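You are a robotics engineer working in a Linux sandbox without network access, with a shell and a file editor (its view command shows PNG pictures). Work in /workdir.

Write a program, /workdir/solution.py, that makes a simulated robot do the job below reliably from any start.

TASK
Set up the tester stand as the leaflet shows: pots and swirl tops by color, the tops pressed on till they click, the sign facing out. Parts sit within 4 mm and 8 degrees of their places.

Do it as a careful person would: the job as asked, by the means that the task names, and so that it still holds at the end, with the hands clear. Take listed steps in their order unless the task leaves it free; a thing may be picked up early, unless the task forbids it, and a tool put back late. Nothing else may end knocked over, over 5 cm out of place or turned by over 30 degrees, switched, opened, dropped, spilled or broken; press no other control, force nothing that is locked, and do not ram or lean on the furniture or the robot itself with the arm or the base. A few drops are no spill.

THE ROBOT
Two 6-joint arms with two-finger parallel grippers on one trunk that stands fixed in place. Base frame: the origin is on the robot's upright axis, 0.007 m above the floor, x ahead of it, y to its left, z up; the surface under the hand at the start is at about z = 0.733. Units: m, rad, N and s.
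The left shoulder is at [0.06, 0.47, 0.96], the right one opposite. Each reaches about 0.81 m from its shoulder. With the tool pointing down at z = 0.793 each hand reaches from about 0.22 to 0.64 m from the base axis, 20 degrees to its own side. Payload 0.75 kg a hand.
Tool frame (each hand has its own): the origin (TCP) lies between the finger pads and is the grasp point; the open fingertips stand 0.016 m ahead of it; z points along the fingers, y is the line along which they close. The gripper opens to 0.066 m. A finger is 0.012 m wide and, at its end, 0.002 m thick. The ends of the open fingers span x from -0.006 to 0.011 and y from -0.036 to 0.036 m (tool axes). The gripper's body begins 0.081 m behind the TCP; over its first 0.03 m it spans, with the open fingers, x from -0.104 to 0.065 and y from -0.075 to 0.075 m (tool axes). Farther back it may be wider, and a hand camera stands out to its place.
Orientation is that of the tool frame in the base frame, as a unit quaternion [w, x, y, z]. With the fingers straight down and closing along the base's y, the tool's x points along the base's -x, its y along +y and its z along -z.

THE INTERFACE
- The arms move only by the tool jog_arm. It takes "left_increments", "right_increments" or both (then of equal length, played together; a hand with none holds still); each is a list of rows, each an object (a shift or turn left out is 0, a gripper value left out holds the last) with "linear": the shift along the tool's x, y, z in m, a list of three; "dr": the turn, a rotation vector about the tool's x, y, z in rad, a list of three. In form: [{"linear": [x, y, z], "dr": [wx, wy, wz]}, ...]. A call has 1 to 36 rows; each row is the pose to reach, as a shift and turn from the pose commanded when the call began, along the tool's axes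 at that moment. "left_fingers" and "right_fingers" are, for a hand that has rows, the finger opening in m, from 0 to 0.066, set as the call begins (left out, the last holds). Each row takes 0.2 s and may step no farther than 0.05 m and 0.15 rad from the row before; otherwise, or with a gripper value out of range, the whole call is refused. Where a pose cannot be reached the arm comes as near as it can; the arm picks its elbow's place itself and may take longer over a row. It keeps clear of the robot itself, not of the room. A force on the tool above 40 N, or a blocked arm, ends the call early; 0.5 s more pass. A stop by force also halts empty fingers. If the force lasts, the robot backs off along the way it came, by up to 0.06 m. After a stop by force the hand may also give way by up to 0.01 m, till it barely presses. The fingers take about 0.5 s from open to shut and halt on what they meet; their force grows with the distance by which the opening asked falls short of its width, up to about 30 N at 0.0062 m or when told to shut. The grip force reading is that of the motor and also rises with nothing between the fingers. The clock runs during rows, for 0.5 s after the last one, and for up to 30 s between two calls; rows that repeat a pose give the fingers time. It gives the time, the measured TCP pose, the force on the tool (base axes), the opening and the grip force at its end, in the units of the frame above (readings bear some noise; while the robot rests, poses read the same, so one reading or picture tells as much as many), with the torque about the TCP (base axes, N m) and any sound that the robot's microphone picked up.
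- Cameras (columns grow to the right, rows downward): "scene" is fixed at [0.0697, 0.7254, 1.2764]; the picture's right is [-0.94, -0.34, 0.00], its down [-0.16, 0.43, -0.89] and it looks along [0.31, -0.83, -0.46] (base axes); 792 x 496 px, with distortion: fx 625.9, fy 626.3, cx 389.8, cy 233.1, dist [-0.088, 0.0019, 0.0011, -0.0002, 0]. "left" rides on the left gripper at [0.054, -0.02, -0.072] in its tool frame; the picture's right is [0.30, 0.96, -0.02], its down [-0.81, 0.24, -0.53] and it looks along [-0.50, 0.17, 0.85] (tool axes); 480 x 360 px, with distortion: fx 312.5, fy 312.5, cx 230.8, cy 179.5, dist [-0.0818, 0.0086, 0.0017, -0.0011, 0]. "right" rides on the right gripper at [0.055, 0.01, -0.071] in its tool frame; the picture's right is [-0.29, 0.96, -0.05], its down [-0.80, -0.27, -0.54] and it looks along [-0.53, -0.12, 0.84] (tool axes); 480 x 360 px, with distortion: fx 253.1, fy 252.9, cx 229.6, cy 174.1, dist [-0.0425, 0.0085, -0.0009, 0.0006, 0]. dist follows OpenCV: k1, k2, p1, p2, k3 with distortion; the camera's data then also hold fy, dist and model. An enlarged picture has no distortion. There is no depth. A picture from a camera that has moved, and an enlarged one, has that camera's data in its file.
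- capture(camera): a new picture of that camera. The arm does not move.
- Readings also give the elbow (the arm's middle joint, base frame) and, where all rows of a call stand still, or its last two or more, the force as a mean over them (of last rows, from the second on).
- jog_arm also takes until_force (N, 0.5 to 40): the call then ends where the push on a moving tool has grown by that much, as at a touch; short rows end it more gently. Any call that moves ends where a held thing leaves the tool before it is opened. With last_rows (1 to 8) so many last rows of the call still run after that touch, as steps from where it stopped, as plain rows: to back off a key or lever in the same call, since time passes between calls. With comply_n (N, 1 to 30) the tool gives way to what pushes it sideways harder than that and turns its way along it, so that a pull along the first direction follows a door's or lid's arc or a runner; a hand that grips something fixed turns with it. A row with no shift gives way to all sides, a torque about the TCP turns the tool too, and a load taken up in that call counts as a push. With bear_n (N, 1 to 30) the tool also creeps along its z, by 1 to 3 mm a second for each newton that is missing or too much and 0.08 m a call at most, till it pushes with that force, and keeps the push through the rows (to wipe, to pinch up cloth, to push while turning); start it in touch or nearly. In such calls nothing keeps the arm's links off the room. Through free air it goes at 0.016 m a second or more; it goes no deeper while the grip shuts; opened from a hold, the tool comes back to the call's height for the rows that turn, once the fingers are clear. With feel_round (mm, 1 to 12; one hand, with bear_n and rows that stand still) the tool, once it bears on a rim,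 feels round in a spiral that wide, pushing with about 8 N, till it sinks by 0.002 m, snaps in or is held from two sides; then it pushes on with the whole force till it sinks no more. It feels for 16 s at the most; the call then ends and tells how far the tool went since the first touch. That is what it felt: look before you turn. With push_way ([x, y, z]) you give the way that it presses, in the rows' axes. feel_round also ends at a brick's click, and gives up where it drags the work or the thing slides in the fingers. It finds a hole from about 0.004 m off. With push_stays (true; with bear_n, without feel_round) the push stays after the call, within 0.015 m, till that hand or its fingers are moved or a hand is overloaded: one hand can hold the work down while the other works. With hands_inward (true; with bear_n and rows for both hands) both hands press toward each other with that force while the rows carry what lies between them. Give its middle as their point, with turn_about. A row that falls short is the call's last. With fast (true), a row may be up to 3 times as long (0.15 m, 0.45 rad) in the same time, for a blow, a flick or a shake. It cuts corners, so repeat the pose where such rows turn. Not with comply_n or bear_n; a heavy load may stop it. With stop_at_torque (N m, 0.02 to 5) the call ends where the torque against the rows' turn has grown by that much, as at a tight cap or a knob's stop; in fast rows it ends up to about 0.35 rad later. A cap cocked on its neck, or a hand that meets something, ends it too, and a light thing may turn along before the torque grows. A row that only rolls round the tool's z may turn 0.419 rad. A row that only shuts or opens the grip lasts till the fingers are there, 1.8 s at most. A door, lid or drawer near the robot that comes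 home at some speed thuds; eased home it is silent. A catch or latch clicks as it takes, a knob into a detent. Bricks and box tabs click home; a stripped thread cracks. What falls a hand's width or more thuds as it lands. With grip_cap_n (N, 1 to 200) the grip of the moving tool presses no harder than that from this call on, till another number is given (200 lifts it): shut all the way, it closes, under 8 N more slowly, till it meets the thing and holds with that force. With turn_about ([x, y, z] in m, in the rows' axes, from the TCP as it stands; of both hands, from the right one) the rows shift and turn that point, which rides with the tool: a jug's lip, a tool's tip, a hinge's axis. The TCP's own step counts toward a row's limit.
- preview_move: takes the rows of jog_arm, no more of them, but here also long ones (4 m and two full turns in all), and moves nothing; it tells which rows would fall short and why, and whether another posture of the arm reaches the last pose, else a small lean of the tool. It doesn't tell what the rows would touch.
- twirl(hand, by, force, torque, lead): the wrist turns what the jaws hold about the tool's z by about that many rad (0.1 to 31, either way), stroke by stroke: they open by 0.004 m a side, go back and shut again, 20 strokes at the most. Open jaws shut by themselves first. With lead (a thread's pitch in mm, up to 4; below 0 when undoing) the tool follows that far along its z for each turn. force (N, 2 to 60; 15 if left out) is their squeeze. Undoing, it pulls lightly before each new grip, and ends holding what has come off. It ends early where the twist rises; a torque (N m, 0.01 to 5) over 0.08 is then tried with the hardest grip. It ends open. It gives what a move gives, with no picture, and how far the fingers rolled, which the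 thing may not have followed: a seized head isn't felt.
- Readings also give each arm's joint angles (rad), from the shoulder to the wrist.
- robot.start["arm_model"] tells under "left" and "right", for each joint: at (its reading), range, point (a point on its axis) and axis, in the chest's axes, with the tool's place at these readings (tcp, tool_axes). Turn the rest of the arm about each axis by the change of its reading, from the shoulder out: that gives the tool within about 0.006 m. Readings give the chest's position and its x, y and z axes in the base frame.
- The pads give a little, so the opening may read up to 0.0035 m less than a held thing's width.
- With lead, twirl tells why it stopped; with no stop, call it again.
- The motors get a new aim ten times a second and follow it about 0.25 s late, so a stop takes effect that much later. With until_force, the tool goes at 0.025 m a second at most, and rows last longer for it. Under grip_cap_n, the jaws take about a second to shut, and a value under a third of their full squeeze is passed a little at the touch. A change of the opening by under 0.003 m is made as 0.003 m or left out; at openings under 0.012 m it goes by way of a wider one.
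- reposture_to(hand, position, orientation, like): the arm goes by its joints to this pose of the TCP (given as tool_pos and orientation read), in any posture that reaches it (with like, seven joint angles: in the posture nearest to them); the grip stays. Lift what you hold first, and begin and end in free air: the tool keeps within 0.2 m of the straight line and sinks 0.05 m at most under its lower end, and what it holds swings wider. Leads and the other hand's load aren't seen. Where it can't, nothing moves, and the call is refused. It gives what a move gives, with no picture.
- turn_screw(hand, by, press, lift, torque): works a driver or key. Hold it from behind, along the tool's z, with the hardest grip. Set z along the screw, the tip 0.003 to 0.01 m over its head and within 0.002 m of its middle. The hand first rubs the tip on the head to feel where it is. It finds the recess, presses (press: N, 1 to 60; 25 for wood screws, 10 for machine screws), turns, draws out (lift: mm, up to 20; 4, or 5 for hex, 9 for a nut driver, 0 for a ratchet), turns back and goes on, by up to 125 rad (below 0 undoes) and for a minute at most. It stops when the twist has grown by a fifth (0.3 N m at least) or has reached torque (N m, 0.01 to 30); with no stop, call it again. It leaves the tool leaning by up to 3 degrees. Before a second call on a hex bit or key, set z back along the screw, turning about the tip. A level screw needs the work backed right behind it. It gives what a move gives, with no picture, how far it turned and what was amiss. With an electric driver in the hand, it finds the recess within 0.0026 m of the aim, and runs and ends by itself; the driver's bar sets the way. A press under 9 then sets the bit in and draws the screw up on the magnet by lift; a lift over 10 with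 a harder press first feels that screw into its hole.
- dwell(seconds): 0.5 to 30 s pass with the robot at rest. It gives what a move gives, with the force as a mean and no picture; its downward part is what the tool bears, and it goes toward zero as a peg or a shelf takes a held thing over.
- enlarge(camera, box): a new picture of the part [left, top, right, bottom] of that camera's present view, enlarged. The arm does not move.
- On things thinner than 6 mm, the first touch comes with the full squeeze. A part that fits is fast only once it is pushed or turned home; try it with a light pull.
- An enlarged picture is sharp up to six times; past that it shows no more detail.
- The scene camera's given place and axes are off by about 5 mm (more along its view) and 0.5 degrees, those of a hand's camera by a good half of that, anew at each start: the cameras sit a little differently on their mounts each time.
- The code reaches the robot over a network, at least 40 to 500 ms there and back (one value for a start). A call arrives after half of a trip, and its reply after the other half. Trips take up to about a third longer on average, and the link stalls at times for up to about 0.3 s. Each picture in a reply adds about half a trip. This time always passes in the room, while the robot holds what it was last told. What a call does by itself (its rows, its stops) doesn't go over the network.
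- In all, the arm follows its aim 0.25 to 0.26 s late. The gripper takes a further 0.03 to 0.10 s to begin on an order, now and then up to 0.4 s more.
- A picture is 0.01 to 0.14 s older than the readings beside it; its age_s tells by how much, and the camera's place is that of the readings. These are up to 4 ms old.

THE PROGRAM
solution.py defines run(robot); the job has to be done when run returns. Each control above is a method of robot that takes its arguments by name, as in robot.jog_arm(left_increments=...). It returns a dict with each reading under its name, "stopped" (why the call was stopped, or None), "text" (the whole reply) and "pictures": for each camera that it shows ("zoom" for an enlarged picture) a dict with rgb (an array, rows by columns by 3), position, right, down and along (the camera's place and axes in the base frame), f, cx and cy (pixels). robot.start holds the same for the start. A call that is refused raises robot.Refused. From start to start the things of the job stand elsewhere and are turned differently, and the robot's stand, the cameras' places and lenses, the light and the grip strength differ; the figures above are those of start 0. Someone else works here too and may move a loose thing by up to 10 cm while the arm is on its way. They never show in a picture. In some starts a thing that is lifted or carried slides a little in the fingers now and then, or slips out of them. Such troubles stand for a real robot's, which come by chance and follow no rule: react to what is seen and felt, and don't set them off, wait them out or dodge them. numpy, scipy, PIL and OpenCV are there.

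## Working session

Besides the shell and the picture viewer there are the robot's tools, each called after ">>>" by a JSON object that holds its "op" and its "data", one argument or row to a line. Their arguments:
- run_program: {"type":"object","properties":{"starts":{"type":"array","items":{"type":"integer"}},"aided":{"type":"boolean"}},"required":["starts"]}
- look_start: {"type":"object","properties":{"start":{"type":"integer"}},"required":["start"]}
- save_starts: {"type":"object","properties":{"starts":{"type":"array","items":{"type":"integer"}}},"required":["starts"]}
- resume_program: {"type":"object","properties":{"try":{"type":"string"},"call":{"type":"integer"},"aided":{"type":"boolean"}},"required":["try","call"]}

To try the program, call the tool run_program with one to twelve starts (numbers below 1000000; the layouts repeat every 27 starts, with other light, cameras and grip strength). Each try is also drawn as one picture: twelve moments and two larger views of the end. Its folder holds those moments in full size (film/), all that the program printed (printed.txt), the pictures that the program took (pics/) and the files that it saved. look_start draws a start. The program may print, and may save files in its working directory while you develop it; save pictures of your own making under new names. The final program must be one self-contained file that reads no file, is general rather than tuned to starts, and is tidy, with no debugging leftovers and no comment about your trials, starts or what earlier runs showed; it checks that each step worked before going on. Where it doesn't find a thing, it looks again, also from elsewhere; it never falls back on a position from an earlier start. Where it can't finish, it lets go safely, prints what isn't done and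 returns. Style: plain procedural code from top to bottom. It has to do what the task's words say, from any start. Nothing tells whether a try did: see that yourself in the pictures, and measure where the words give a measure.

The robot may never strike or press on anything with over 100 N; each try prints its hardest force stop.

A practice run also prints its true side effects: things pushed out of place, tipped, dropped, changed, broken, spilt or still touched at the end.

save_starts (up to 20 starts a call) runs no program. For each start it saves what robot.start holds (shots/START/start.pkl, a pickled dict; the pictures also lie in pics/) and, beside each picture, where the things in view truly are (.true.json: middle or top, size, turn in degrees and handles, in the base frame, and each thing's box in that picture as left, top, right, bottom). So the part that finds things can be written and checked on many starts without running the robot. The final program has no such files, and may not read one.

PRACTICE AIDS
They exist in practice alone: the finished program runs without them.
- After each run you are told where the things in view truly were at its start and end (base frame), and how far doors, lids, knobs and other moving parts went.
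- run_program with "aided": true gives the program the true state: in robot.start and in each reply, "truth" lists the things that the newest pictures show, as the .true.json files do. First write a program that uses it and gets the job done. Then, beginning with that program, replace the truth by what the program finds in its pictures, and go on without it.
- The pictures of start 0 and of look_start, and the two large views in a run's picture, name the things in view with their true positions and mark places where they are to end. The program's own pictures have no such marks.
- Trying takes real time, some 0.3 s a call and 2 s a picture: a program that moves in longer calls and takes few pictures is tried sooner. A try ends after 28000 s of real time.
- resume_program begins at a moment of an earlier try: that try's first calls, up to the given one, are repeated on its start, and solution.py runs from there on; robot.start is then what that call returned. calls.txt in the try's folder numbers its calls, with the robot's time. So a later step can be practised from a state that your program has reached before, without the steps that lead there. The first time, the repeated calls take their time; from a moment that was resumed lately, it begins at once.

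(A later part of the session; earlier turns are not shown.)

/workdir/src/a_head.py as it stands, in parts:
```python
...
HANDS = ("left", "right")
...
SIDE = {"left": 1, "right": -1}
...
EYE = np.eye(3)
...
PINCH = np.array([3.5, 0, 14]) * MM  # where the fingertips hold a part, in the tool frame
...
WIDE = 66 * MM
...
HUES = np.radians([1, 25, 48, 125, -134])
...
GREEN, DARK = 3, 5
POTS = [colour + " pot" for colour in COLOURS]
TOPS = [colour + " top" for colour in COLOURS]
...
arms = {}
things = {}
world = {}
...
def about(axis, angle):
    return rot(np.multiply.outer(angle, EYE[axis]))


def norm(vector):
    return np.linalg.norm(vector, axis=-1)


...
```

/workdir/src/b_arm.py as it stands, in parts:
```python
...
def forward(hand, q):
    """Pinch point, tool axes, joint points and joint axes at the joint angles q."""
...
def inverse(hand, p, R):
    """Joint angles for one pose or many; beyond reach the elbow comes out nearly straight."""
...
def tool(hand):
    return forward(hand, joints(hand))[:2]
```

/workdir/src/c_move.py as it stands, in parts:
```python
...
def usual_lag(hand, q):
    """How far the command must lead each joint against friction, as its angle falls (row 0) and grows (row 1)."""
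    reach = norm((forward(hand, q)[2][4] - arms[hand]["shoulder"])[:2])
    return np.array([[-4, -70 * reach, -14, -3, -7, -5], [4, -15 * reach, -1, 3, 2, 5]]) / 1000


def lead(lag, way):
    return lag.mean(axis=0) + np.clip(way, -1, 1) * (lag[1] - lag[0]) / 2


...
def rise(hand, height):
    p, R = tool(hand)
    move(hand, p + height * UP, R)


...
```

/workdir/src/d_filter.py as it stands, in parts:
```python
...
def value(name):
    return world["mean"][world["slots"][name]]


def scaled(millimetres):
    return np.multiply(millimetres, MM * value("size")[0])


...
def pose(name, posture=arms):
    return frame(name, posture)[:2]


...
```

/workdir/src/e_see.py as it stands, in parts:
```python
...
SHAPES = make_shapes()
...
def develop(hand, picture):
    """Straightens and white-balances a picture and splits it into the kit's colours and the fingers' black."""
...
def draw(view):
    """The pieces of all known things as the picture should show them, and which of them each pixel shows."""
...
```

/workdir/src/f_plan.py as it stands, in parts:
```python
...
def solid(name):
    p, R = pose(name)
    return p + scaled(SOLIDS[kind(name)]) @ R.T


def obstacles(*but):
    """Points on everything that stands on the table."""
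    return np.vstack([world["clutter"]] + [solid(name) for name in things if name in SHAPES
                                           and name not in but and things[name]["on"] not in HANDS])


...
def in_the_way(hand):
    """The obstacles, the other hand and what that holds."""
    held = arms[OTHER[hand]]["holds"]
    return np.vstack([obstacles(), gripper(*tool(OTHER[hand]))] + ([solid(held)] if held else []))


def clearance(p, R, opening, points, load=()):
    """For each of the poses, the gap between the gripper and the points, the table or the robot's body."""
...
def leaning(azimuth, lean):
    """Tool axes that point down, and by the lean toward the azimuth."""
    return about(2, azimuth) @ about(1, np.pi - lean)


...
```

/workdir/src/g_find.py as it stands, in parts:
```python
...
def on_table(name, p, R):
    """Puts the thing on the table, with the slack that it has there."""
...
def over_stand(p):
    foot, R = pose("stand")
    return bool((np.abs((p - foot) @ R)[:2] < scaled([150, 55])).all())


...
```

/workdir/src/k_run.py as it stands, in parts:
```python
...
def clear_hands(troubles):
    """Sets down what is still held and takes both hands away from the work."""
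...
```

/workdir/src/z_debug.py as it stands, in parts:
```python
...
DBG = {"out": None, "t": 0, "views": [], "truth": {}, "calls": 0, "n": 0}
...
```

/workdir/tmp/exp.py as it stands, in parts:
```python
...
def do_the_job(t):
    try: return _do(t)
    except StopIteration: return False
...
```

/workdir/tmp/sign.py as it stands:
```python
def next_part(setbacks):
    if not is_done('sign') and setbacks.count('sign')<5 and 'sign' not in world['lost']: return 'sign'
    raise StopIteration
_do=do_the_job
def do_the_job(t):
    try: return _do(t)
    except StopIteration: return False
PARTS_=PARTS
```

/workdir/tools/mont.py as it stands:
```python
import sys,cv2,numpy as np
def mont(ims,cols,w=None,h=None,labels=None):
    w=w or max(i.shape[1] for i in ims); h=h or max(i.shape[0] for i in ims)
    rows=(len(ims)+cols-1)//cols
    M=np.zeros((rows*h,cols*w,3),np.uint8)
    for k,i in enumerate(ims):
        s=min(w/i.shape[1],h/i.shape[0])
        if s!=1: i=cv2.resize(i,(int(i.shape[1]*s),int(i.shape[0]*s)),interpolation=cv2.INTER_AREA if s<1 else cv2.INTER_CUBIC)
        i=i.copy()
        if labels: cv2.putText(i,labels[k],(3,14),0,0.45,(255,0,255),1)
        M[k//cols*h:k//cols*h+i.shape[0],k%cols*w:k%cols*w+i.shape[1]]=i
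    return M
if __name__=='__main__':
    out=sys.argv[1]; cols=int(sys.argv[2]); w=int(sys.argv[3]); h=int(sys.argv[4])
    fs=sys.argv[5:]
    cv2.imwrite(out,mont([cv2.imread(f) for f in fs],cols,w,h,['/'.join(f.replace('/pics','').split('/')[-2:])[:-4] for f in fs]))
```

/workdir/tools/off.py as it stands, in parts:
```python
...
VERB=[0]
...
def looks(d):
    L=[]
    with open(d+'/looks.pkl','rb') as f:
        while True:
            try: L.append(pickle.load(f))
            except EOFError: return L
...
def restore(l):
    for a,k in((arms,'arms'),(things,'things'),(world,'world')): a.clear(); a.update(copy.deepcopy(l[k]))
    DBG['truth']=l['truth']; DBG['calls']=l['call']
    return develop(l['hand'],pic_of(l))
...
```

>>> {"op": "run_program", "data": {
  "starts": [66,93,120,61],
  "aided": true
}}

```text
start 66: the program ran to its end; ended at 147 s after 66 calls; force stops 0; side effects: none; picture: runs/028_start66/film.png
truly, at the start (base frame, m): tester stand middle [0.447, 0.03, 0.754], turned 35.0 degrees; red tester pot middle [0.575, -0.287, 0.744], turned -172.0 degrees; orange tester pot middle [0.397, 0.205, 0.744], turned 120.0 degrees; yellow tester pot middle [0.497, -0.38, 0.744], turned 44.0 degrees; green tester pot middle [0.648, 0.107, 0.744], turned 16.0 degrees; blue tester pot middle [0.295, -0.2, 0.744], turned -14.0 degrees; tester sign middle [0.73, -0.255, 0.79], turned -75.0 degrees; red swirl top middle [0.501, 0.223, 0.75], turned 108.0 degrees; orange swirl top middle [0.462, -0.327, 0.75], turned 145.0 degrees; yellow swirl top middle [0.239, 0.174, 0.75], turned -140.0 degrees; green swirl top middle [0.313, 0.155, 0.75], turned -23.0 degrees; blue swirl top middle [0.5, -0.233, 0.75], turned -91.0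 degrees; shelf divider middle [0.568, -0.508, 0.762], turned -75.0 degrees; glue stick pack middle [0.657, -0.447, 0.774], turned -109.0 degrees
truly, at the end (base frame, m): tester stand middle [0.447, 0.03, 0.754], turned 35.0 degrees; red tester pot middle [0.575, -0.287, 0.744], turned -172.0 degrees; orange tester pot middle [0.397, 0.205, 0.744], turned 120.0 degrees; yellow tester pot middle [0.497, -0.38, 0.744], turned 44.0 degrees; green tester pot middle [0.648, 0.107, 0.744], turned 16.0 degrees; blue tester pot middle [0.295, -0.2, 0.744], turned -14.0 degrees; tester sign middle [0.421, 0.067, 0.81], turned 35.0 degrees; red swirl top middle [0.501, 0.223, 0.75], turned 108.0 degrees; orange swirl top middle [0.462, -0.327, 0.75], turned 145.0 degrees; yellow swirl top middle [0.239, 0.174, 0.75], turned -140.0 degrees; green swirl top middle [0.313, 0.155, 0.75], turned -23.0 degrees; blue swirl top middle [0.5, -0.233, 0.75], turned -91.0 degrees; shelf divider middle [0.568, -0.508, 0.762], turned -75.0 degrees; shelf divider middle [0.572, -0.54, 0.762], turned -74.0 degrees; shelf divider middle [0.597, -0.569, 0.762], turned -66.0 degrees; glue stick pack middle [0.657, -0.447, 0.774], turned -109.0 degrees
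Not done: red pot, orange pot, yellow pot, green pot, blue pot, red top, orange top, yellow top, green top, blue top

start 93: the program ran to its end; ended at 149 s after 76 calls; force stops 0; side effects: none; picture: runs/028_start93/film.png
truly, at the start (base frame, m): tester stand middle [0.447, 0.03, 0.754], turned 35.0 degrees; red tester pot middle [0.575, -0.287, 0.744], turned -172.0 degrees; orange tester pot middle [0.397, 0.205, 0.744], turned 120.0 degrees; yellow tester pot middle [0.497, -0.38, 0.744], turned 44.0 degrees; green tester pot middle [0.648, 0.107, 0.744], turned 16.0 degrees; blue tester pot middle [0.295, -0.2, 0.744], turned -14.0 degrees; tester sign middle [0.73, -0.255, 0.79], turned -75.0 degrees; red swirl top middle [0.501, 0.223, 0.75], turned 108.0 degrees; orange swirl top middle [0.462, -0.327, 0.75], turned 145.0 degrees; yellow swirl top middle [0.239, 0.174, 0.75], turned -140.0 degrees; green swirl top middle [0.313, 0.155, 0.75], turned -23.0 degrees; blue swirl top middle [0.5, -0.233, 0.75], turned -91.0 degrees; shelf divider middle [0.568, -0.508, 0.762], turned -75.0 degrees; glue stick pack middle [0.657, -0.447, 0.774], turned -109.0 degrees; shelf divider middle [0.572, -0.54, 0.762], turned -74.0 degrees
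truly, at the end (base frame, m): tester stand middle [0.447, 0.03, 0.754], turned 35.0 degrees; red tester pot middle [0.575, -0.287, 0.744], turned -172.0 degrees; orange tester pot middle [0.397, 0.205, 0.744], turned 120.0 degrees; yellow tester pot middle [0.497, -0.38, 0.744], turned 44.0 degrees; green tester pot middle [0.648, 0.107, 0.744], turned 16.0 degrees; blue tester pot middle [0.295, -0.2, 0.744], turned -14.0 degrees; tester sign middle [0.422, 0.065, 0.81], turned 35.0 degrees; red swirl top middle [0.501, 0.223, 0.75], turned 108.0 degrees; orange swirl top middle [0.462, -0.327, 0.75], turned 145.0 degrees; yellow swirl top middle [0.239, 0.174, 0.75], turned -140.0 degrees; green swirl top middle [0.313, 0.155, 0.75], turned -23.0 degrees; blue swirl top middle [0.5, -0.233, 0.75], turned -91.0 degrees; shelf divider middle [0.568, -0.508, 0.762], turned -75.0 degrees; shelf divider middle [0.572, -0.54, 0.762], turned -74.0 degrees; shelf divider middle [0.597, -0.569, 0.762], turned -66.0 degrees; glue stick pack middle [0.657, -0.447, 0.774], turned -109.0 degrees
Not done: red pot, orange pot, yellow pot, green pot, blue pot, red top, orange top, yellow top, green top, blue top

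start 120: the program ran to its end; ended at 160 s after 70 calls; force stops 0; side effects: none; picture: runs/028_start120/film.png
truly, at the start (base frame, m): tester stand middle [0.447, 0.029, 0.754], turned 35.0 degrees; red tester pot middle [0.575, -0.288, 0.744], turned -172.0 degrees; orange tester pot middle [0.397, 0.205, 0.744], turned 120.0 degrees; yellow tester pot middle [0.497, -0.38, 0.744], turned 44.0 degrees; green tester pot middle [0.648, 0.107, 0.744], turned 16.0 degrees; blue tester pot middle [0.295, -0.2, 0.744], turned -14.0 degrees; tester sign middle [0.73, -0.256, 0.79], turned -75.0 degrees; red swirl top middle [0.501, 0.223, 0.75], turned 108.0 degrees; orange swirl top middle [0.462, -0.327, 0.75], turned 145.0 degrees; yellow swirl top middle [0.239, 0.174, 0.75], turned -140.0 degrees; green swirl top middle [0.313, 0.155, 0.75], turned -23.0 degrees; blue swirl top middle [0.5, -0.233, 0.75], turned -91.0 degrees; shelf divider middle [0.568, -0.508, 0.762], turned -75.0 degrees; glue stick pack middle [0.657, -0.447, 0.774], turned -109.0 degrees; shelf divider middle [0.572, -0.54, 0.762], turned -74.0 degrees; shelf divider middle [0.597, -0.569, 0.762], turned -66.0 degrees
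truly, at the end (base frame, m): tester stand middle [0.447, 0.029, 0.754], turned 35.0 degrees; red tester pot middle [0.575, -0.288, 0.744], turned -172.0 degrees; orange tester pot middle [0.397, 0.205, 0.744], turned 120.0 degrees; yellow tester pot middle [0.497, -0.38, 0.744], turned 44.0 degrees; green tester pot middle [0.648, 0.107, 0.744], turned 16.0 degrees; blue tester pot middle [0.295, -0.2, 0.744], turned -14.0 degrees; tester sign middle [0.42, 0.066, 0.81], turned 35.0 degrees; red swirl top middle [0.501, 0.223, 0.75], turned 108.0 degrees; orange swirl top middle [0.462, -0.327, 0.75], turned 145.0 degrees; yellow swirl top middle [0.239, 0.174, 0.75], turned -140.0 degrees; green swirl top middle [0.313, 0.155, 0.75], turned -23.0 degrees; blue swirl top middle [0.5, -0.233, 0.75], turned -91.0 degrees; shelf divider middle [0.568, -0.508, 0.762], turned -75.0 degrees; shelf divider middle [0.572, -0.54, 0.762], turned -74.0 degrees; shelf divider middle [0.597, -0.569, 0.762], turned -66.0 degrees; glue stick pack middle [0.657, -0.447, 0.774], turned -109.0 degrees
Not done: red pot, orange pot, yellow pot, green pot, blue pot, red top, orange top, yellow top, green top, blue top

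start 61: the program ran to its end; ended at 139 s after 67 calls; force stops 0; side effects: none; picture: runs/028_start61/film.png
truly, at the start (base frame, m): tester stand middle [0.507, -0.071, 0.769], turned 7.0 degrees; red tester pot middle [0.572, 0.084, 0.759], turned -123.0 degrees; orange tester pot middle [0.353, 0.175, 0.759], turned 134.0 degrees; yellow tester pot middle [0.64, 0.326, 0.759], turned 115.0 degrees; green tester pot middle [0.445, -0.293, 0.759], turned 50.0 degrees; blue tester pot middle [0.489, -0.409, 0.759], turned -96.0 degrees; tester sign middle [0.739, -0.336, 0.805], turned -82.0 degrees; red swirl top middle [0.347, 0.062, 0.765], turned 83.0 degrees; orange swirl top middle [0.657, -0.24, 0.765], turned -162.0 degrees; yellow swirl top middle [0.556, -0.211, 0.765], turned 49.0 degrees; green swirl top middle [0.5, -0.279, 0.765], turned 74.0 degrees; blue swirl top middle [0.438, 0.02, 0.765], turned 11.0 degrees
truly, at the end (base frame, m): tester stand middle [0.507, -0.071, 0.769], turned 7.0 degrees; red tester pot middle [0.572, 0.084, 0.759], turned -123.0 degrees; orange tester pot middle [0.353, 0.175, 0.759], turned 134.0 degrees; green tester pot middle [0.445, -0.293, 0.759], turned 50.0 degrees; blue tester pot middle [0.489, -0.409, 0.759], turned -96.0 degrees; tester sign middle [0.502, -0.031, 0.824], turned 7.0 degrees; red swirl top middle [0.347, 0.062, 0.765], turned 83.0 degrees; orange swirl top middle [0.657, -0.24, 0.765], turned -162.0 degrees; yellow swirl top middle [0.556, -0.211, 0.765], turned 49.0 degrees; green swirl top middle [0.5, -0.279, 0.765], turned 74.0 degrees; blue swirl top middle [0.438, 0.02, 0.765], turned 11.0 degrees; shelf divider middle [0.55, -0.571, 0.776],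 turned -82.0 degrees; shelf divider middle [0.556, -0.61, 0.776], turned -82.0 degrees; glue stick pack middle [0.623, -0.51, 0.793], turned -83.0 degrees; shelf divider middle [0.567, -0.659, 0.776], turned -83.0 degrees
Not done: red pot, orange pot, yellow pot, green pot, blue pot, red top, orange top, yellow top, green top, blue top
```

```bash
cd /workdir; for s in 66 93 120 61; do grep -h -E "pull|pinch|FAIL" runs/028_start$s/out.txt | cut -c1-110; done; grep -h -E "^\[.*look " runs/02[56]_start*/out.txt | grep -E "chi[0-9]{2,}" | grep -E "chi([2-9][0-9]|[0-9]{3,})" | cut -c1-200 | head -20
```

```text
[86 #39] pull [3. 0.] [ 0.1 -1.4 -0.2] [-6.  -1.4  5.3] 0.0141 38.0
[88 #40] pull [ 3.  13.8] [-1.3  4.5 13.6] [-9.2 -1.8 -2.4] 0.0139 40.0
[91 #41] pull [ 0.  16.1] [  2.5 -24.2  12.8] [ 7.2  2.7 -1.2] 0.0061 33.0
[92 #42] pull [ 0.3 17.6] [  3.2 -30.5  12.4] [ 4.1  1.  -1.2] 0.0045 31.0
[93 #43] pull [ 0.8 17.9] [  2.8 -32.7  11.9] [ 1.6  1.2 -2.4] 0.004 31.0
[94 #44] pull [ 1.8 29.5] [  2.1 -29.2  25.3] [ 5.9  3.1 -1. ] 0.0019 32.0
[107 #50] pinch on sign [True, True] [ 0.531 -1.216 94.965] -19.087419156427483 sign err[-1.1, 0.5, -2.5] tilt
[80 #38] pull [3. 0.] [-0.6  0.4 -1.2] [-2.  -0.2  3.3] 0.0146 39.0
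[82 #39] pull [3.  6.6] [-1.4  2.2  5.4] [-13.3  -4.7  -4.3] 0.0143 39.0
[83 #40] pull [1.7 7.6] [-1.3 -0.2  6.4] [-1.3  1.3 -3.1] 0.0137 38.0
[84 #41] pull [2.4 7.7] [-1.1 -1.   6.5] [-2.1  0.4 -4.1] 0.0132 38.0
[85 #42] pull [3.5 8.8] [-1.1 -1.   7.6] [-3.   0.3 -4.6] 0.0132 38.0
[86 #43] pull [ 4.2 11.9] [-0.5 -1.1 10.7] [-5.1 -0.3 -4.7] 0.0129 38.0
[87 #44] pull [ 4.1 37.5] [ 1.  -0.4 36.3] [ 5.6  3.1 -1.7] 0.002 39.0
[100 #50] pinch on sign [True, True] [-1.238 -0.375 97.054] -16.425309707624823 sign err[-2.1, 0.3, -1.7] tilt
[130 #67] servo FAILED 12 [0.8 1.3 5.8] turn [ 0.6 -0.2 -0. ] F [1.6 1.4 0.8]
[90 #38] pull [3. 0.] [-0.8 -2.4 -2.1] [1.2 1.7 3.2] 0.014 38.0
[92 #39] pull [3.  9.1] [-2.3  1.1  7. ] [-15.1  -5.   -3.7] 0.0144 39.0
[93 #40] pull [ 0.8 11.4] [-2.  -2.7  9.3] [ 0.   1.  -3.2] 0.013 38.0
[94 #41] pull [ 1.1 11.8] [-2.1 -7.5  9.4] [ 4.3  2.6 -4. ] 0.011 36.0
[95 #42] pull [ 2.  12.6] [ -2.3 -10.5   9.9] [-3.1  0.6 -3.3] 0.01 35.0
[96 #43] pull [ 2.8 17.3] [ -2.1 -13.2  14.3] [ 2.5  3.6 -4.2] 0.009 35.0
[98 #44] pull [ 2.2 30.8] [ -0.5 -24.4  25.9] [ 6.4  2.8 -1.9] 0.0018 33.0
[112 #50] pinch on sign [True, True] [-0.838 -1.347 93.711] -16.955260800841675 sign err[-0.6, -0.5, -3.0] til
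[141 #64] servo FAILED 7 [1.5 1.2 1.8] turn [ 0.8 -0.6 -0. ] F [1.7 3.4 7.8]
[81 #39] pull [3. 0.] [-1.3 -0.7  1. ] [-8.7 -1.6  3.8] 0.013 39.0
[83 #40] pull [3.  8.4] [-1.8  3.4  9.3] [-6.3  0.4 -2.9] 0.0123 39.0
[84 #41] pull [1.1 8.7] [-0.1 -2.2  9.6] [-0.7 -0.1 -2.9] 0.0106 37.0
[85 #42] pull [2.  8.5] [ 0.  -3.1  9.4] [-2.5  1.2 -2.5] 0.0101 37.0
[86 #43] pull [3.2 8.6] [-0.1 -3.6  9.5] [-1.9  1.8 -4.5] 0.0099 37.0
[87 #44] pull [ 4.2 11. ] [-0.3 -3.1 11.9] [-0.8  0.8 -4.5] 0.0099 37.0
[88 #45] pull [ 4.4 21.2] [ 1.8 -4.6 22. ] [-0.4  1.3 -3.2] 0.0086 37.0
[89 #46] pull [ 1.9 33.3] [  5.  -26.7  30.9] [ 6.8  1.9 -1.7] 0.0018 33.0
[102 #52] pinch on sign [True, True] [ -3.512  -1.306 104.338] -20.104775235159472 sign err[0.9, -0.5, -2.2] t
[141 #85] look stand err[2.0, 0.4, -1.1] tilt 0.0/0 yaw-0.0 True 0.95 chi23; yellow pot err[2.9, -1.1, -1.2] tilt 0.7/0 True 0.94 chi0; ['sign']
[469 #286] look sign err[4.0, 0.5, -2.5] tilt 0.3/1 yaw0.1 True 0.87 chi21; []
[104 #59] look stand err[-2.3, -0.5, -2.0] tilt 0.0/0 yaw0.2 True 0.93 chi1; blue pot err[-0.7, -0.6, -3.0] tilt 0.8/1 True 0.93 chi38; []
[130 #72] look stand err[-0.7, 1.9, 0.3] tilt 0.0/0 yaw-1.2 True 0.94 chi21; orange pot err[1.1, -0.6, -0.8] tilt 0.2/2 True 0.96 chi1; []
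[95 #44] look stand err[-2.8, 4.4, -1.5] tilt 0.0/0 yaw-0.0 True 0.94 chi2; green pot err[-1.4, 3.0, -2.4] tilt 0.3/0 True 0.94 chi25; ['sign']
[138 #84] look green pot err[-0.5, -2.0, -2.7] tilt 1.6/1 True 0.95 chi31; []
```

```bash
cd /workdir && cat > tools/sim.py <<'E'
# sim.py seed... : kinematic dry run of the planner on random layouts with synthetic pictures
exec(open('/workdir/tools/off.py').read())
import colorsys,traceback,os
L0=[l for l in looks('runs/026_start34') if l['call']>28][0]
COL=np.array([colorsys.hsv_to_rgb(h/2/np.pi%1,.8,.7) for h in HUES]+[[.08]*3])
S={}
def play(hand,path,fingers=None):
    arm=arms[hand]; low, high = arm["limits"] + [[0.002, 0.002, 0.25, 0.002, 0.002, 0.002], [-0.002] * 6]
    rows=np.clip(path-value(hand+' joints'),low,high); arm['command']=rows[-1]; DBG['calls']+=1
    arm['reading']=rows[-1]-lead(usual_lag(hand,rows[-1]),0); arm['force']=np.zeros(3)
    if fingers is not None:
        arm['opening']=float(fingers)
        if fingers==0:
            n=min((n for n in things if n in SHAPES),key=lambda n:norm(solid(n)-tool(hand)[0]).min()-0.012*(n in POTS+TOPS))
            arm['opening']={'sign':.002,'stand':.011}.get(n,float(scaled(32)))
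    if len(rows)>5 and sys._getframe(2).f_code.co_name=='travel':
        P,Rs=zip(*(forward(hand,q+value(hand+' joints')-lead(usual_lag(hand,q),0))[:2] for q in rows)); load=[]
        if arm['holds']:
            held=(solid(arm["holds"]) - tool(hand)[0]) @ tool(hand)[1] + PINCH; load=[[np.c_[held.min(axis=0), held.max(axis=0)]]]
        g=clearance(np.array(P),Rs,arm['opening'],in_the_way(hand),load)
        if g.min()<0.006: S['notes'].append(f"gap{g.min()*1000:.0f}@{g.argmin()}/{len(g)}:{sys._getframe(3).f_code.co_name}<{sys._getframe(4).f_code.co_name}")
def fall_in_step(hand): arms[hand]['in_step']=True
def snap(hand):
    p,R,_,_=forward(hand,arms[hand]['reading']); o,m=arms[hand]['mount']; A=R@m; f=312. if hand=='left' else 253.
    v={'camera':hand+' camera','posture':arms,'f':np.array([f,f]),'centre':np.array([235.,178.]),'black':np.zeros((360,480),bool)}
    extra={n:t for n,t in S['gone'].items() if n not in things}; things.update(extra)
    D,lab=draw(v)
    for n in extra: del things[n]
    pal=np.array([COL[e['colour']] if e['level']>0 or e['colour']==DARK else [.85]*3 for e in D])
    rgb=cv2.GaussianBlur(np.float32(pal[lab]),(0,0),.7); S['snaps']+=1
    return develop(hand,dict(rgb=np.uint8(rgb*255),position=p+R@o,right=A[:,0],down=A[:,1],along=A[:,2],f=f,cx=235.,cy=178.))
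_sight=sight
def sight(view,name,may_move=False):
    m,c=world['mean'].copy(),world['cov'].copy(); r=_sight(view,name,may_move); world.update(mean=m,cov=c); return r
def study(view,wanted): return [n for n in wanted if n in things and sight(view,n,True)]
def press(hand,name,p,R,most,give):
    if most>20 or S['rng'].random()<.6: world['clicked'].add(name)
def draw_out(hand,p,foot,axes): rise(hand,.025); return True
_lose=lose
def lose(name):
    if name=='stand' and 'pull' in S:
        p,R=pose(name); on_table(name,p+S.pop('pull'),R); S['notes'].append('drag')
    S['gone'][name]=things[name]; _lose(name)
_pd=plan_drag
def plan_drag():
    r=_pd(); S['pull']=r[3]; return r
def log(*a):
    if VERB[0]: print(*a)
    if a[0]=='SETBACK': S['notes'].append(str(a[2]))
    if a[0]=='plan' and a[-1]>16: S['notes'].append(f"{a[1]} {np.round(a[-2])}")
    if a[0]=='plan sign' and 'sign' not in S: S['sign']=a[1:]
_print=print
def print(*a,**k):
    if a[0]!='Setback:': _print(*a,**k)
def layout(seed):
    restore(L0); rng=np.random.default_rng(seed); S.clear(); S.update(rng=rng,notes=[],gone={},snaps=0); z=value('table')[0]
    world['clutter']=np.zeros((0,3))
    for h in HANDS: arms[h].update(holds=None,opening=WIDE,reading=inverse(h,np.array([.31,.44*SIDE[h],z+.26]),leaning(0,0))-value(h+' joints')); arms[h]['command']=arms[h]['reading']
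    yaw=(seed*37)%360; c=np.array([rng.uniform(.40,.555),rng.uniform(-.11,.09),z]); R=about(2,np.radians(yaw)); on_table('stand',c,R); world['home']=pose('stand')
    while True:
        s=np.array([rng.normal(.68,.035),rng.normal(-.28,.06),z+.006]); on_table('sign',s,about(2,np.radians(rng.uniform(-102,-72))))
        if norm(solid('sign')[:,None,:2]-solid('stand')[:,:2]).min()>.06: break
    pts=np.vstack([solid('stand'),solid('sign')]); P=[]
    for i,n in enumerate(rng.permutation(POTS+TOPS)):
        while True:
            p=np.array([rng.uniform(.23,.68),rng.uniform(.03,.4)*(-1)**i,z])
            if norm((pts-p)[:,:2]).min()>.04 and not over_stand(p) and all(norm(p-q)>.055 for q in P) and min(norm((p-a['shoulder'])[:2]) for a in arms.values())<.735: break
        P.append(p); on_table(str(n),p,EYE)
    world['field']=cv2.convexHull(np.float32(obstacles()[:, :2]))
    return yaw,c
if __name__=='__main__':
    VERB[0]=int(os.environ.get('V',0))
    for seed in map(int,sys.argv[1:]):
        t0=time.time(); yaw,c=layout(seed)
        try: ok=do_the_job((Setback,)); clear_hands((Setback,))
        except Exception: ok=traceback.format_exc()[-600:]
        N=S['notes']; print(seed,yaw,np.round(c[:2],2),ok,S['snaps'],*S.get('sign',()),[f"{n} x{N.count(n)}" for n in dict.fromkeys(N)],f"{time.time()-t0:.0f}s",flush=True)
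E
export OMP_NUM_THREADS=1 OPENBLAS_NUM_THREADS=1; (timeout 550 python3 tools/sim.py $(seq 0 2 40) > tmp/o1.txt 2>&1 &  timeout 550 python3 tools/sim.py $(seq 1 2 41) > tmp/o2.txt 2>&1; wait); cat tmp/o1.txt tmp/o2.txt | sort -n | cut -c1-330
```

```text
0 0 [ 0.5  -0.06] True 69 22 [('right', 42, 0, 0), ('left', -42, -50, 3)] take 21.9 rest 11.1 ['gap1@13/16:hover<set_in x1', 'gap2@12/15:hover<set_in x2', 'gap2@23/26:hover<set_in x1', 'gap2@7/10:hover<set_in x1', 'gap2@13/16:hover<set_in x1', 'gap2@15/18:hover<set_in x1', 'gap5@24/27:hover<set_in x1', 'gap2@58/61:slot_in<advanc
1 37 [0.48 0.08] True 66 12 [('right', 42, 35, 3), ('left', -42, -35, 3)] take 9.1 rest 8.3 ['gap-0@10/13:hover<set_in x1', 'gap1@20/23:hover<set_in x1', 'gap2@14/17:hover<set_in x1', 'gap3@51/54:slot_in<advance_sign x1'] 16s
2 74 [ 0.44 -0.05] True 58 8 [('right', 0, 0, 0)] take 2.6 rest 0.2 ['gap5@10/13:hover<set_in x1', 'gap1@9/12:hover<set_in x1', 'gap0@16/19:hover<set_in x1', 'gap-1@23/26:hover<set_in x1', 'gap6@17/20:hover<set_in x1'] 10s
3 111 [ 0.41 -0.06] True 76 8 [('right', 0, 35, 0)] take 4.5 rest 1.6 ['gap2@20/23:hover<set_in x1', 'gap1@14/17:hover<set_in x1', 'gap2@16/19:hover<set_in x1', 'gap3@20/23:hover<set_in x1', 'gap5@8/11:hover<set_in x1', 'gap2@13/16:hover<set_in x1', 'gap-2@23/26:hover<set_in x1', 'gap2@44/47:slot_in<advance_sign x1'] 17s
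4 148 [ 0.55 -0.01] True 61 38 [('right', 0, 0, 3), ('left', 42, 65, 3)] take 54.1 rest 14.3 ['gap2@20/23:hover<set_in x1', 'gap1@32/35:hover<set_in x1', 'gap2@18/21:hover<set_in x1', 'gap2@8/11:hover<set_in x1', 'gap3@22/25:hover<set_in x1', 'gap1@12/15:hover<set_in x1', 'gap2@28/31:hover<set_in x1', 'gap3@9/12:hover<set_in x1'
5 185 [0.52 0.05] True 70 2 [('right', 42, 35, 3)] take 2.1 rest 1.5 ['gap2@25/28:hover<set_in x1', 'gap1@11/14:hover<set_in x1', 'gap2@20/23:hover<set_in x1', 'gap1@26/29:hover<set_in x1', 'gap-2@11/14:hover<set_in x1', 'gap3@27/30:hover<set_in x1', 'gap1@11/16:slot_in<advance_sign x1'] 15s
6 222 [ 0.48 -0.04] True 61 2 [('right', 0, 18, 3)] take 0.5 rest 0.1 ['gap1@33/36:hover<set_in x1', 'gap0@24/27:hover<set_in x1', 'gap1@14/17:hover<set_in x1', 'gap1@12/15:hover<set_in x1', 'gap-0@14/17:hover<set_in x1', 'gap1@28/31:hover<set_in x1', 'gap4@20/23:hover<set_in x1', 'gap6@22/25:hover<set_in x1', 'gap3@11/14:hover<
7 259 [0.5  0.07] True 66 4 [('right', 42, 35, 3)] take 3.7 rest 2.5 ['gap6@5/8:hover<set_in x1', 'gap1@18/21:hover<set_in x1', 'gap0@14/17:hover<set_in x1', 'gap5@20/23:hover<set_in x1', 'gap0@11/15:slot_in<advance_sign x1'] 13s
8 296 [0.45 0.09] True 70 6 [('right', 42, 18, 0), ('left', -42, -35, 3)] take 3.3 rest 10.0 ['gap2@20/24:hover<set_in x1', 'gap2@12/15:hover<set_in x1', 'gap1@16/19:hover<set_in x1', 'gap2@18/21:hover<set_in x1', 'gap3@32/35:hover<set_in x1', 'gap1@9/12:hover<set_in x1', 'gap0@33/37:hover<set_in x1', 'gap1@9/12:slot_in<advance_
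9 333 [ 0.53 -0.05] True 78 8 [('right', 42, 35, 0), ('left', -42, -35, 0)] take 5.6 rest 7.9 ['gap4@17/20:hover<set_in x1', 'gap1@11/14:hover<set_in x2', 'gap0@16/19:hover<set_in x1', 'gap2@27/30:hover<set_in x1', 'gap-1@8/11:hover<set_in x1', 'gap6@16/19:hover<set_in x1', 'gap3@8/13:slot_in<advance_sign x1'] 20s
10 10 [ 0.55 -0.07] True 69 18 [('right', 0, -18, 0)] take 12.8 rest 0.8 ['gap3@35/38:hover<set_in x1', 'gap5@10/13:hover<set_in x1', 'gap0@36/39:hover<set_in x1', 'drag x1', 'gap1@13/16:hover<set_in x1', 'gap1@14/17:hover<set_in x1', 'gap1@19/22:hover<set_in x1', 'gap-1@11/14:hover<set_in x1', 'gap3@36/39:hover<set_in x1', 'gap
11 47 [ 0.42 -0.01] True 64 18 [('right', 42, 50, 3), ('left', -42, 0, 3)] take 19.2 rest 10.4 ['gap3@7/10:hover<set_in x1', 'gap3@20/23:hover<set_in x1', 'gap1@14/17:hover<set_in x1', 'gap-1@10/13:hover<set_in x1', 'gap5@13/16:hover<set_in x1'] 14s
12 84 [0.44 0.08] True 69 20 [('right', 42, 50, 3), ('left', -42, 0, 3)] take 22.3 rest 9.5 ['gap3@7/10:hover<set_in x1', 'gap0@19/22:hover<set_in x1', 'gap4@10/13:hover<set_in x1'] 16s
13 121 [0.53 0.06] True 71 26 [('right', -42, 18, 3), ('left', 42, 65, 3)] take 30.2 rest 13.7 ['gap2@17/20:hover<set_in x1', 'gap-0@33/36:hover<set_in x1', 'gap5@3/7:hover<set_in x1', 'gap1@13/16:hover<set_in x1', 'gap2@30/33:hover<set_in x1', 'gap4@8/11:hover<set_in x1', 'gap4@11/14:hover<set_in x1', 'gap3@21/24:take_sign<adva
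14 158 [ 0.53 -0.04] True 64 4 [('right', 0, 18, 0)] take 0.8 rest 1.6 ['gap0@27/30:hover<set_in x1', 'gap4@11/14:hover<set_in x1', 'gap1@21/24:hover<set_in x1', 'gap2@12/15:hover<set_in x1', 'gap3@15/18:hover<set_in x1', 'gap1@24/27:hover<set_in x1', 'gap5@15/18:hover<set_in x1', 'gap4@54/57:slot_in<advance_sign x1'] 12s
15 195 [0.51 0.05] False 184 ['gap3@11/14:hover<set_in x1', 'gap1@12/15:hover<set_in x1', 'gap1@15/18:hover<set_in x1', 'gap4@24/27:hover<set_in x1', 'red top [28.  1.] x3', 'gap-6@14/17:pick<advance_part x1', 'the red top is not where it was x10', 'gap1@0/12:aim<search x3', 'red top [30.  1.] x2', 'gap-6@16/19:pick<advance_part
16 232 [ 0.49 -0.02] True 65 30 [('right', 0, 18, 3)] take 33.9 rest 0.6 ['gap6@5/8:hover<set_in x1', 'gap2@8/12:hover<set_in x1', 'gap2@28/31:hover<set_in x1', 'gap-1@9/12:hover<set_in x1', 'gap-1@15/18:hover<set_in x1', 'gap0@7/10:hover<set_in x1', 'gap-2@51/54:hover<set_in x1', 'gap3@7/10:slot_in<advance_sign x1'] 12s
17 269 [ 0.53 -0.08] True 69 4 [('right', 0, 35, 0)] take 1.8 rest 2.1 ['gap1@10/13:hover<set_in x1', 'gap5@24/27:hover<set_in x1', 'gap5@7/10:hover<set_in x1', 'gap6@10/13:hover<set_in x1', 'gap4@10/14:slot_in<advance_sign x1'] 15s
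18 306 [0.46 0.03] True 63 18 [('right', 0, 0, 0), ('left', -42, -65, 0)] take 12.4 rest 13.2 ['gap6@8/11:hover<set_in x1', 'gap1@15/18:hover<set_in x1', 'gap2@13/16:hover<set_in x1', 'gap-1@17/20:hover<set_in x1', 'gap-1@39/42:hover<set_in x1', 'gap-2@21/24:hover<set_in x1', 'gap4@20/23:take_sign<advance_sign x1', 'gap0@17/20:s
19 343 [0.47 0.08] True 64 12 [('right', 42, 35, 0), ('left', -42, -35, 0)] take 9.0 rest 8.3 ['gap0@13/16:hover<set_in x1', 'gap2@13/16:hover<set_in x1', 'gap1@15/18:hover<set_in x1', 'gap4@5/8:hover<set_in x2', 'gap2@8/11:hover<set_in x1', 'gap5@16/19:hover<set_in x1', 'gap3@13/16:slot_in<advance_sign x1'] 14s
20 20 [ 0.44 -0.02] True 64 26 [('right', 42, 18, 0), ('left', -42, -35, 3)] take 29.9 rest 9.7 ['gap2@12/15:hover<set_in x1', 'gap5@9/12:hover<set_in x1', 'gap2@9/12:hover<set_in x1', 'gap4@8/11:hover<set_in x1', 'gap4@20/23:hover<set_in x1', 'gap3@24/27:hover<set_in x1', 'gap3@54/57:slot_in<advance_sign x1'] 14s
21 57 [0.52 0.01] True 69 12 [('right', 0, 0, 3), ('left', 42, 65, 3), ('right', -42, -35, 0)] take 6.1 rest 19.9 ['gap2@24/27:hover<set_in x1', 'gap0@27/30:hover<set_in x1', 'gap5@9/12:hover<set_in x1', 'gap2@8/11:hover<set_in x1', 'gap4@40/43:hover<set_in x1', 'gap4@4/7:hover<set_in x1', 'gap1@13/16:hover<set_in x1', 'gap-1@35
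22 94 [ 0.46 -0.07] True 79 6 [('right', 0, 0, 0)] take 1.7 rest 0.1 ['gap2@7/10:hover<set_in x1', 'gap0@14/17:hover<set_in x1', 'gap5@24/27:hover<set_in x1', 'gap4@15/18:hover<set_in x1'] 20s
23 131 [0.51 0.02] True 70 10 [('right', -42, 0, 3), ('left', 42, 65, 3)] take 5.8 rest 10.9 ['gap2@13/16:hover<set_in x1', 'gap2@32/35:hover<set_in x1', 'gap1@17/20:hover<set_in x1', 'gap3@22/25:hover<set_in x1', 'gap4@10/13:hover<set_in x1', 'gap-1@11/14:hover<set_in x1', 'gap5@10/13:hover<set_in x1', 'gap1@34/39:slot_in<advan
24 168 [ 0.45 -0.03] True 60 6 [('right', 0, 18, 3)] take 1.8 rest 0.4 ['gap2@6/9:hover<set_in x1', 'gap2@9/12:hover<set_in x1', 'gap2@27/30:hover<set_in x1', 'gap3@13/16:hover<set_in x1', 'gap5@12/15:hover<set_in x1', 'gap2@13/16:hover<set_in x1', 'gap5@23/26:hover<set_in x1', 'gap4@11/14:hover<set_in x1', 'gap3@13/16:slot_in<a
25 205 [ 0.42 -0.11] True 59 4 [('right', 0, 18, 3)] take 1.4 rest 0.1 ['gap1@23/26:hover<set_in x2', 'gap2@22/25:hover<set_in x1', 'gap1@10/13:hover<set_in x1', 'gap2@24/27:hover<set_in x1', 'gap4@7/10:slot_in<advance_sign x1'] 10s
26 242 [ 0.48 -0.06] True 65 36 [('right', 0, 18, 3)] take 49.3 rest 0.2 ['gap-1@6/9:hover<set_in x1', 'gap5@11/14:hover<set_in x1', 'gap4@23/26:hover<set_in x1', 'gap2@19/22:hover<set_in x1', 'gap-1@47/50:hover<set_in x1', 'gap1@17/20:hover<set_in x1', 'gap0@4/10:slot_in<advance_sign x1'] 12s
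27 279 [ 0.51 -0.05] True 71 22 [('right', 0, 0, 0), ('left', -42, -65, 3)] take 17.6 rest 15.1 ['gap6@20/24:hover<set_in x1', 'gap1@7/10:hover<set_in x1', 'red pot [25.  3.] x1', 'gap2@13/16:hover<set_in x1', 'gap-2@30/33:hover<set_in x1', 'gap3@14/17:hover<set_in x1', 'gap6@19/22:take_sign<advance_sign x1', 'gap0@16/19:slot_in
28 316 [0.53 0.07] True 65 0 [('right', 42, 50, 0), ('left', -42, -35, 0)] take 1.7 rest 8.0 ['gap1@13/16:hover<set_in x1', 'gap2@9/12:hover<set_in x1', 'gap1@14/17:hover<set_in x1', 'gap1@35/38:hover<set_in x1', 'gap3@12/15:hover<set_in x1', 'gap1@10/14:hover<set_in x1', 'gap2@30/33:hover<set_in x1', 'gap1@30/33:hover<set_in x1
29 353 [ 0.41 -0.01] True 61 0 [('right', 42, 50, 0), ('left', -42, -35, 0)] take 2.3 rest 8.7 ['gap3@25/28:hover<set_in x1', 'gap3@9/12:hover<set_in x1', 'gap2@13/16:hover<set_in x1', 'gap2@11/14:hover<set_in x1', 'gap3@13/16:slot_in<advance_sign x1'] 14s
30 30 [ 0.44 -0.02] True 66 10 [('right', 0, -18, 0)] take 4.8 rest 0.2 ['gap1@8/11:hover<set_in x1', 'gap1@23/26:hover<set_in x1', 'gap2@12/15:hover<set_in x1', 'gap4@11/14:hover<set_in x1', 'gap2@13/16:hover<set_in x1', 'gap2@17/20:hover<set_in x1', 'gap5@18/21:hover<set_in x1', 'gap2@30/33:slot_in<advance_sign x1'] 12s
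31 67 [ 0.54 -0.1 ] True 77 22 [('right', 0, -18, 0)] take 18.1 rest 0.2 ['gap2@31/34:hover<set_in x1', 'gap1@9/12:hover<set_in x1', 'gap2@9/12:hover<set_in x1', 'gap5@27/30:hover<set_in x1', 'gap1@8/11:hover<set_in x1', 'gap-3@15/18:hover<set_in x1', 'gap4@17/21:hover<set_in x1', 'gap4@36/39:slot_in<advance_sign x1'] 20s
32 104 [0.42 0.  ] True 64 20 [('right', 0, 0, 0)] take 15.0 rest 1.0 ['gap1@12/15:hover<set_in x1', 'gap1@16/19:hover<set_in x1', 'gap1@27/30:hover<set_in x1', 'gap5@18/21:hover<set_in x1', 'gap4@9/12:hover<set_in x1'] 12s
33 141 [0.47 0.  ] True 64 22 [('right', -42, 18, 0)] take 22.1 rest 2.9 ['gap5@6/9:hover<set_in x1', 'gap2@19/22:hover<set_in x1', 'gap2@17/20:hover<set_in x1', 'gap0@27/30:hover<set_in x1', 'gap3@30/33:hover<set_in x1', 'gap5@15/18:hover<set_in x1', 'gap1@14/17:hover<set_in x1', 'gap3@50/53:slot_in<advance_sign x1'] 11s
34 178 [0.4  0.06] True 65 42 [('right', 0, 18, 3)] take 68.4 rest 1.0 ['gap2@8/11:hover<set_in x1', 'gap1@17/20:hover<set_in x1', 'gap2@9/12:hover<set_in x1', 'gap3@30/33:hover<set_in x1', 'gap6@22/25:hover<set_in x1', 'gap2@11/14:slot_in<advance_sign x1'] 13s
35 215 [ 0.45 -0.02] True 61 16 [('right', 42, 35, 3)] take 14.0 rest 1.4 ['gap5@14/17:hover<set_in x1', 'gap1@9/12:hover<set_in x1', 'gap6@20/23:hover<set_in x1', 'gap6@23/27:hover<set_in x1', 'gap5@25/28:hover<set_in x1', 'gap5@11/14:hover<set_in x1', 'gap3@8/11:hover<set_in x1', 'gap4@10/13:slot_in<advance_sign x1'] 10s
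36 252 [ 0.43 -0.03] True 62 12 [('right', 0, 18, 3)] take 6.3 rest 0.2 ['gap1@25/28:hover<set_in x1', 'gap-0@34/37:hover<set_in x1', 'gap4@8/11:hover<set_in x1', 'gap-2@20/23:hover<set_in x1', 'gap1@7/10:slot_in<advance_sign x1'] 13s
37 289 [0.51 0.02] True 83 0 [('right', 42, 35, 0), ('left', -42, -35, 0)] take 1.2 rest 8.1 ['gap5@6/9:hover<set_in x1', 'gap1@33/36:hover<set_in x1', 'gap6@14/17:hover<set_in x1', 'gap2@15/18:hover<set_in x1', 'gap4@8/11:hover<set_in x1', 'gap-0@10/13:hover<set_in x1', 'gap0@13/16:slot_in<advance_sign x1'] 22s
38 326 [ 0.48 -0.06] True 68 24 [('right', 0, 0, 0), ('left', -42, -65, 0)] take 21.4 rest 13.7 ['gap5@3/7:hover<set_in x1', 'gap2@12/15:hover<set_in x1', 'gap6@20/23:hover<set_in x1', 'gap2@20/23:hover<set_in x1', 'gap2@21/24:take_sign<advance_sign x1', 'gap1@18/21:slot_in<advance_sign x1'] 17s
39 3 [ 0.48 -0.  ] True 66 14 [('right', 42, 18, 0), ('left', -42, -35, 3)] take 10.4 rest 9.8 ['gap2@28/31:hover<set_in x1', 'gap-0@9/12:hover<set_in x1', 'gap2@8/11:hover<set_in x1', 'gap-2@9/12:hover<set_in x1', 'gap3@9/12:hover<set_in x1', 'gap3@57/60:slot_in<advance_sign x1'] 13s
40 40 [0.51 0.03] True 72 14 [('right', 0, 0, 3), ('left', 42, 65, 3), ('right', -42, -35, 0)] take 7.9 rest 20.0 ['gap0@13/16:hover<set_in x1', 'gap1@13/16:hover<set_in x2', 'gap2@14/18:hover<set_in x1', 'gap1@8/11:hover<set_in x1', 'gap4@19/22:hover<set_in x1', 'gap3@24/27:hover<set_in x1', 'gap4@20/23:take_sign<advance_sign x
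41 77 [0.55 0.04] True 84 20 [('right', 0, 0, 3), ('left', 42, 65, 0)] take 14.5 rest 14.5 ['gap1@12/15:hover<set_in x1', 'gap1@8/11:hover<set_in x1', 'gap6@7/10:hover<set_in x1', 'gap2@8/11:hover<set_in x1', 'gap2@11/14:hover<set_in x1', 'gap2@29/32:hover<set_in x1', 'gap3@22/25:hover<set_in x1', 'gap5@10/13:hover<set_in x1', '
```

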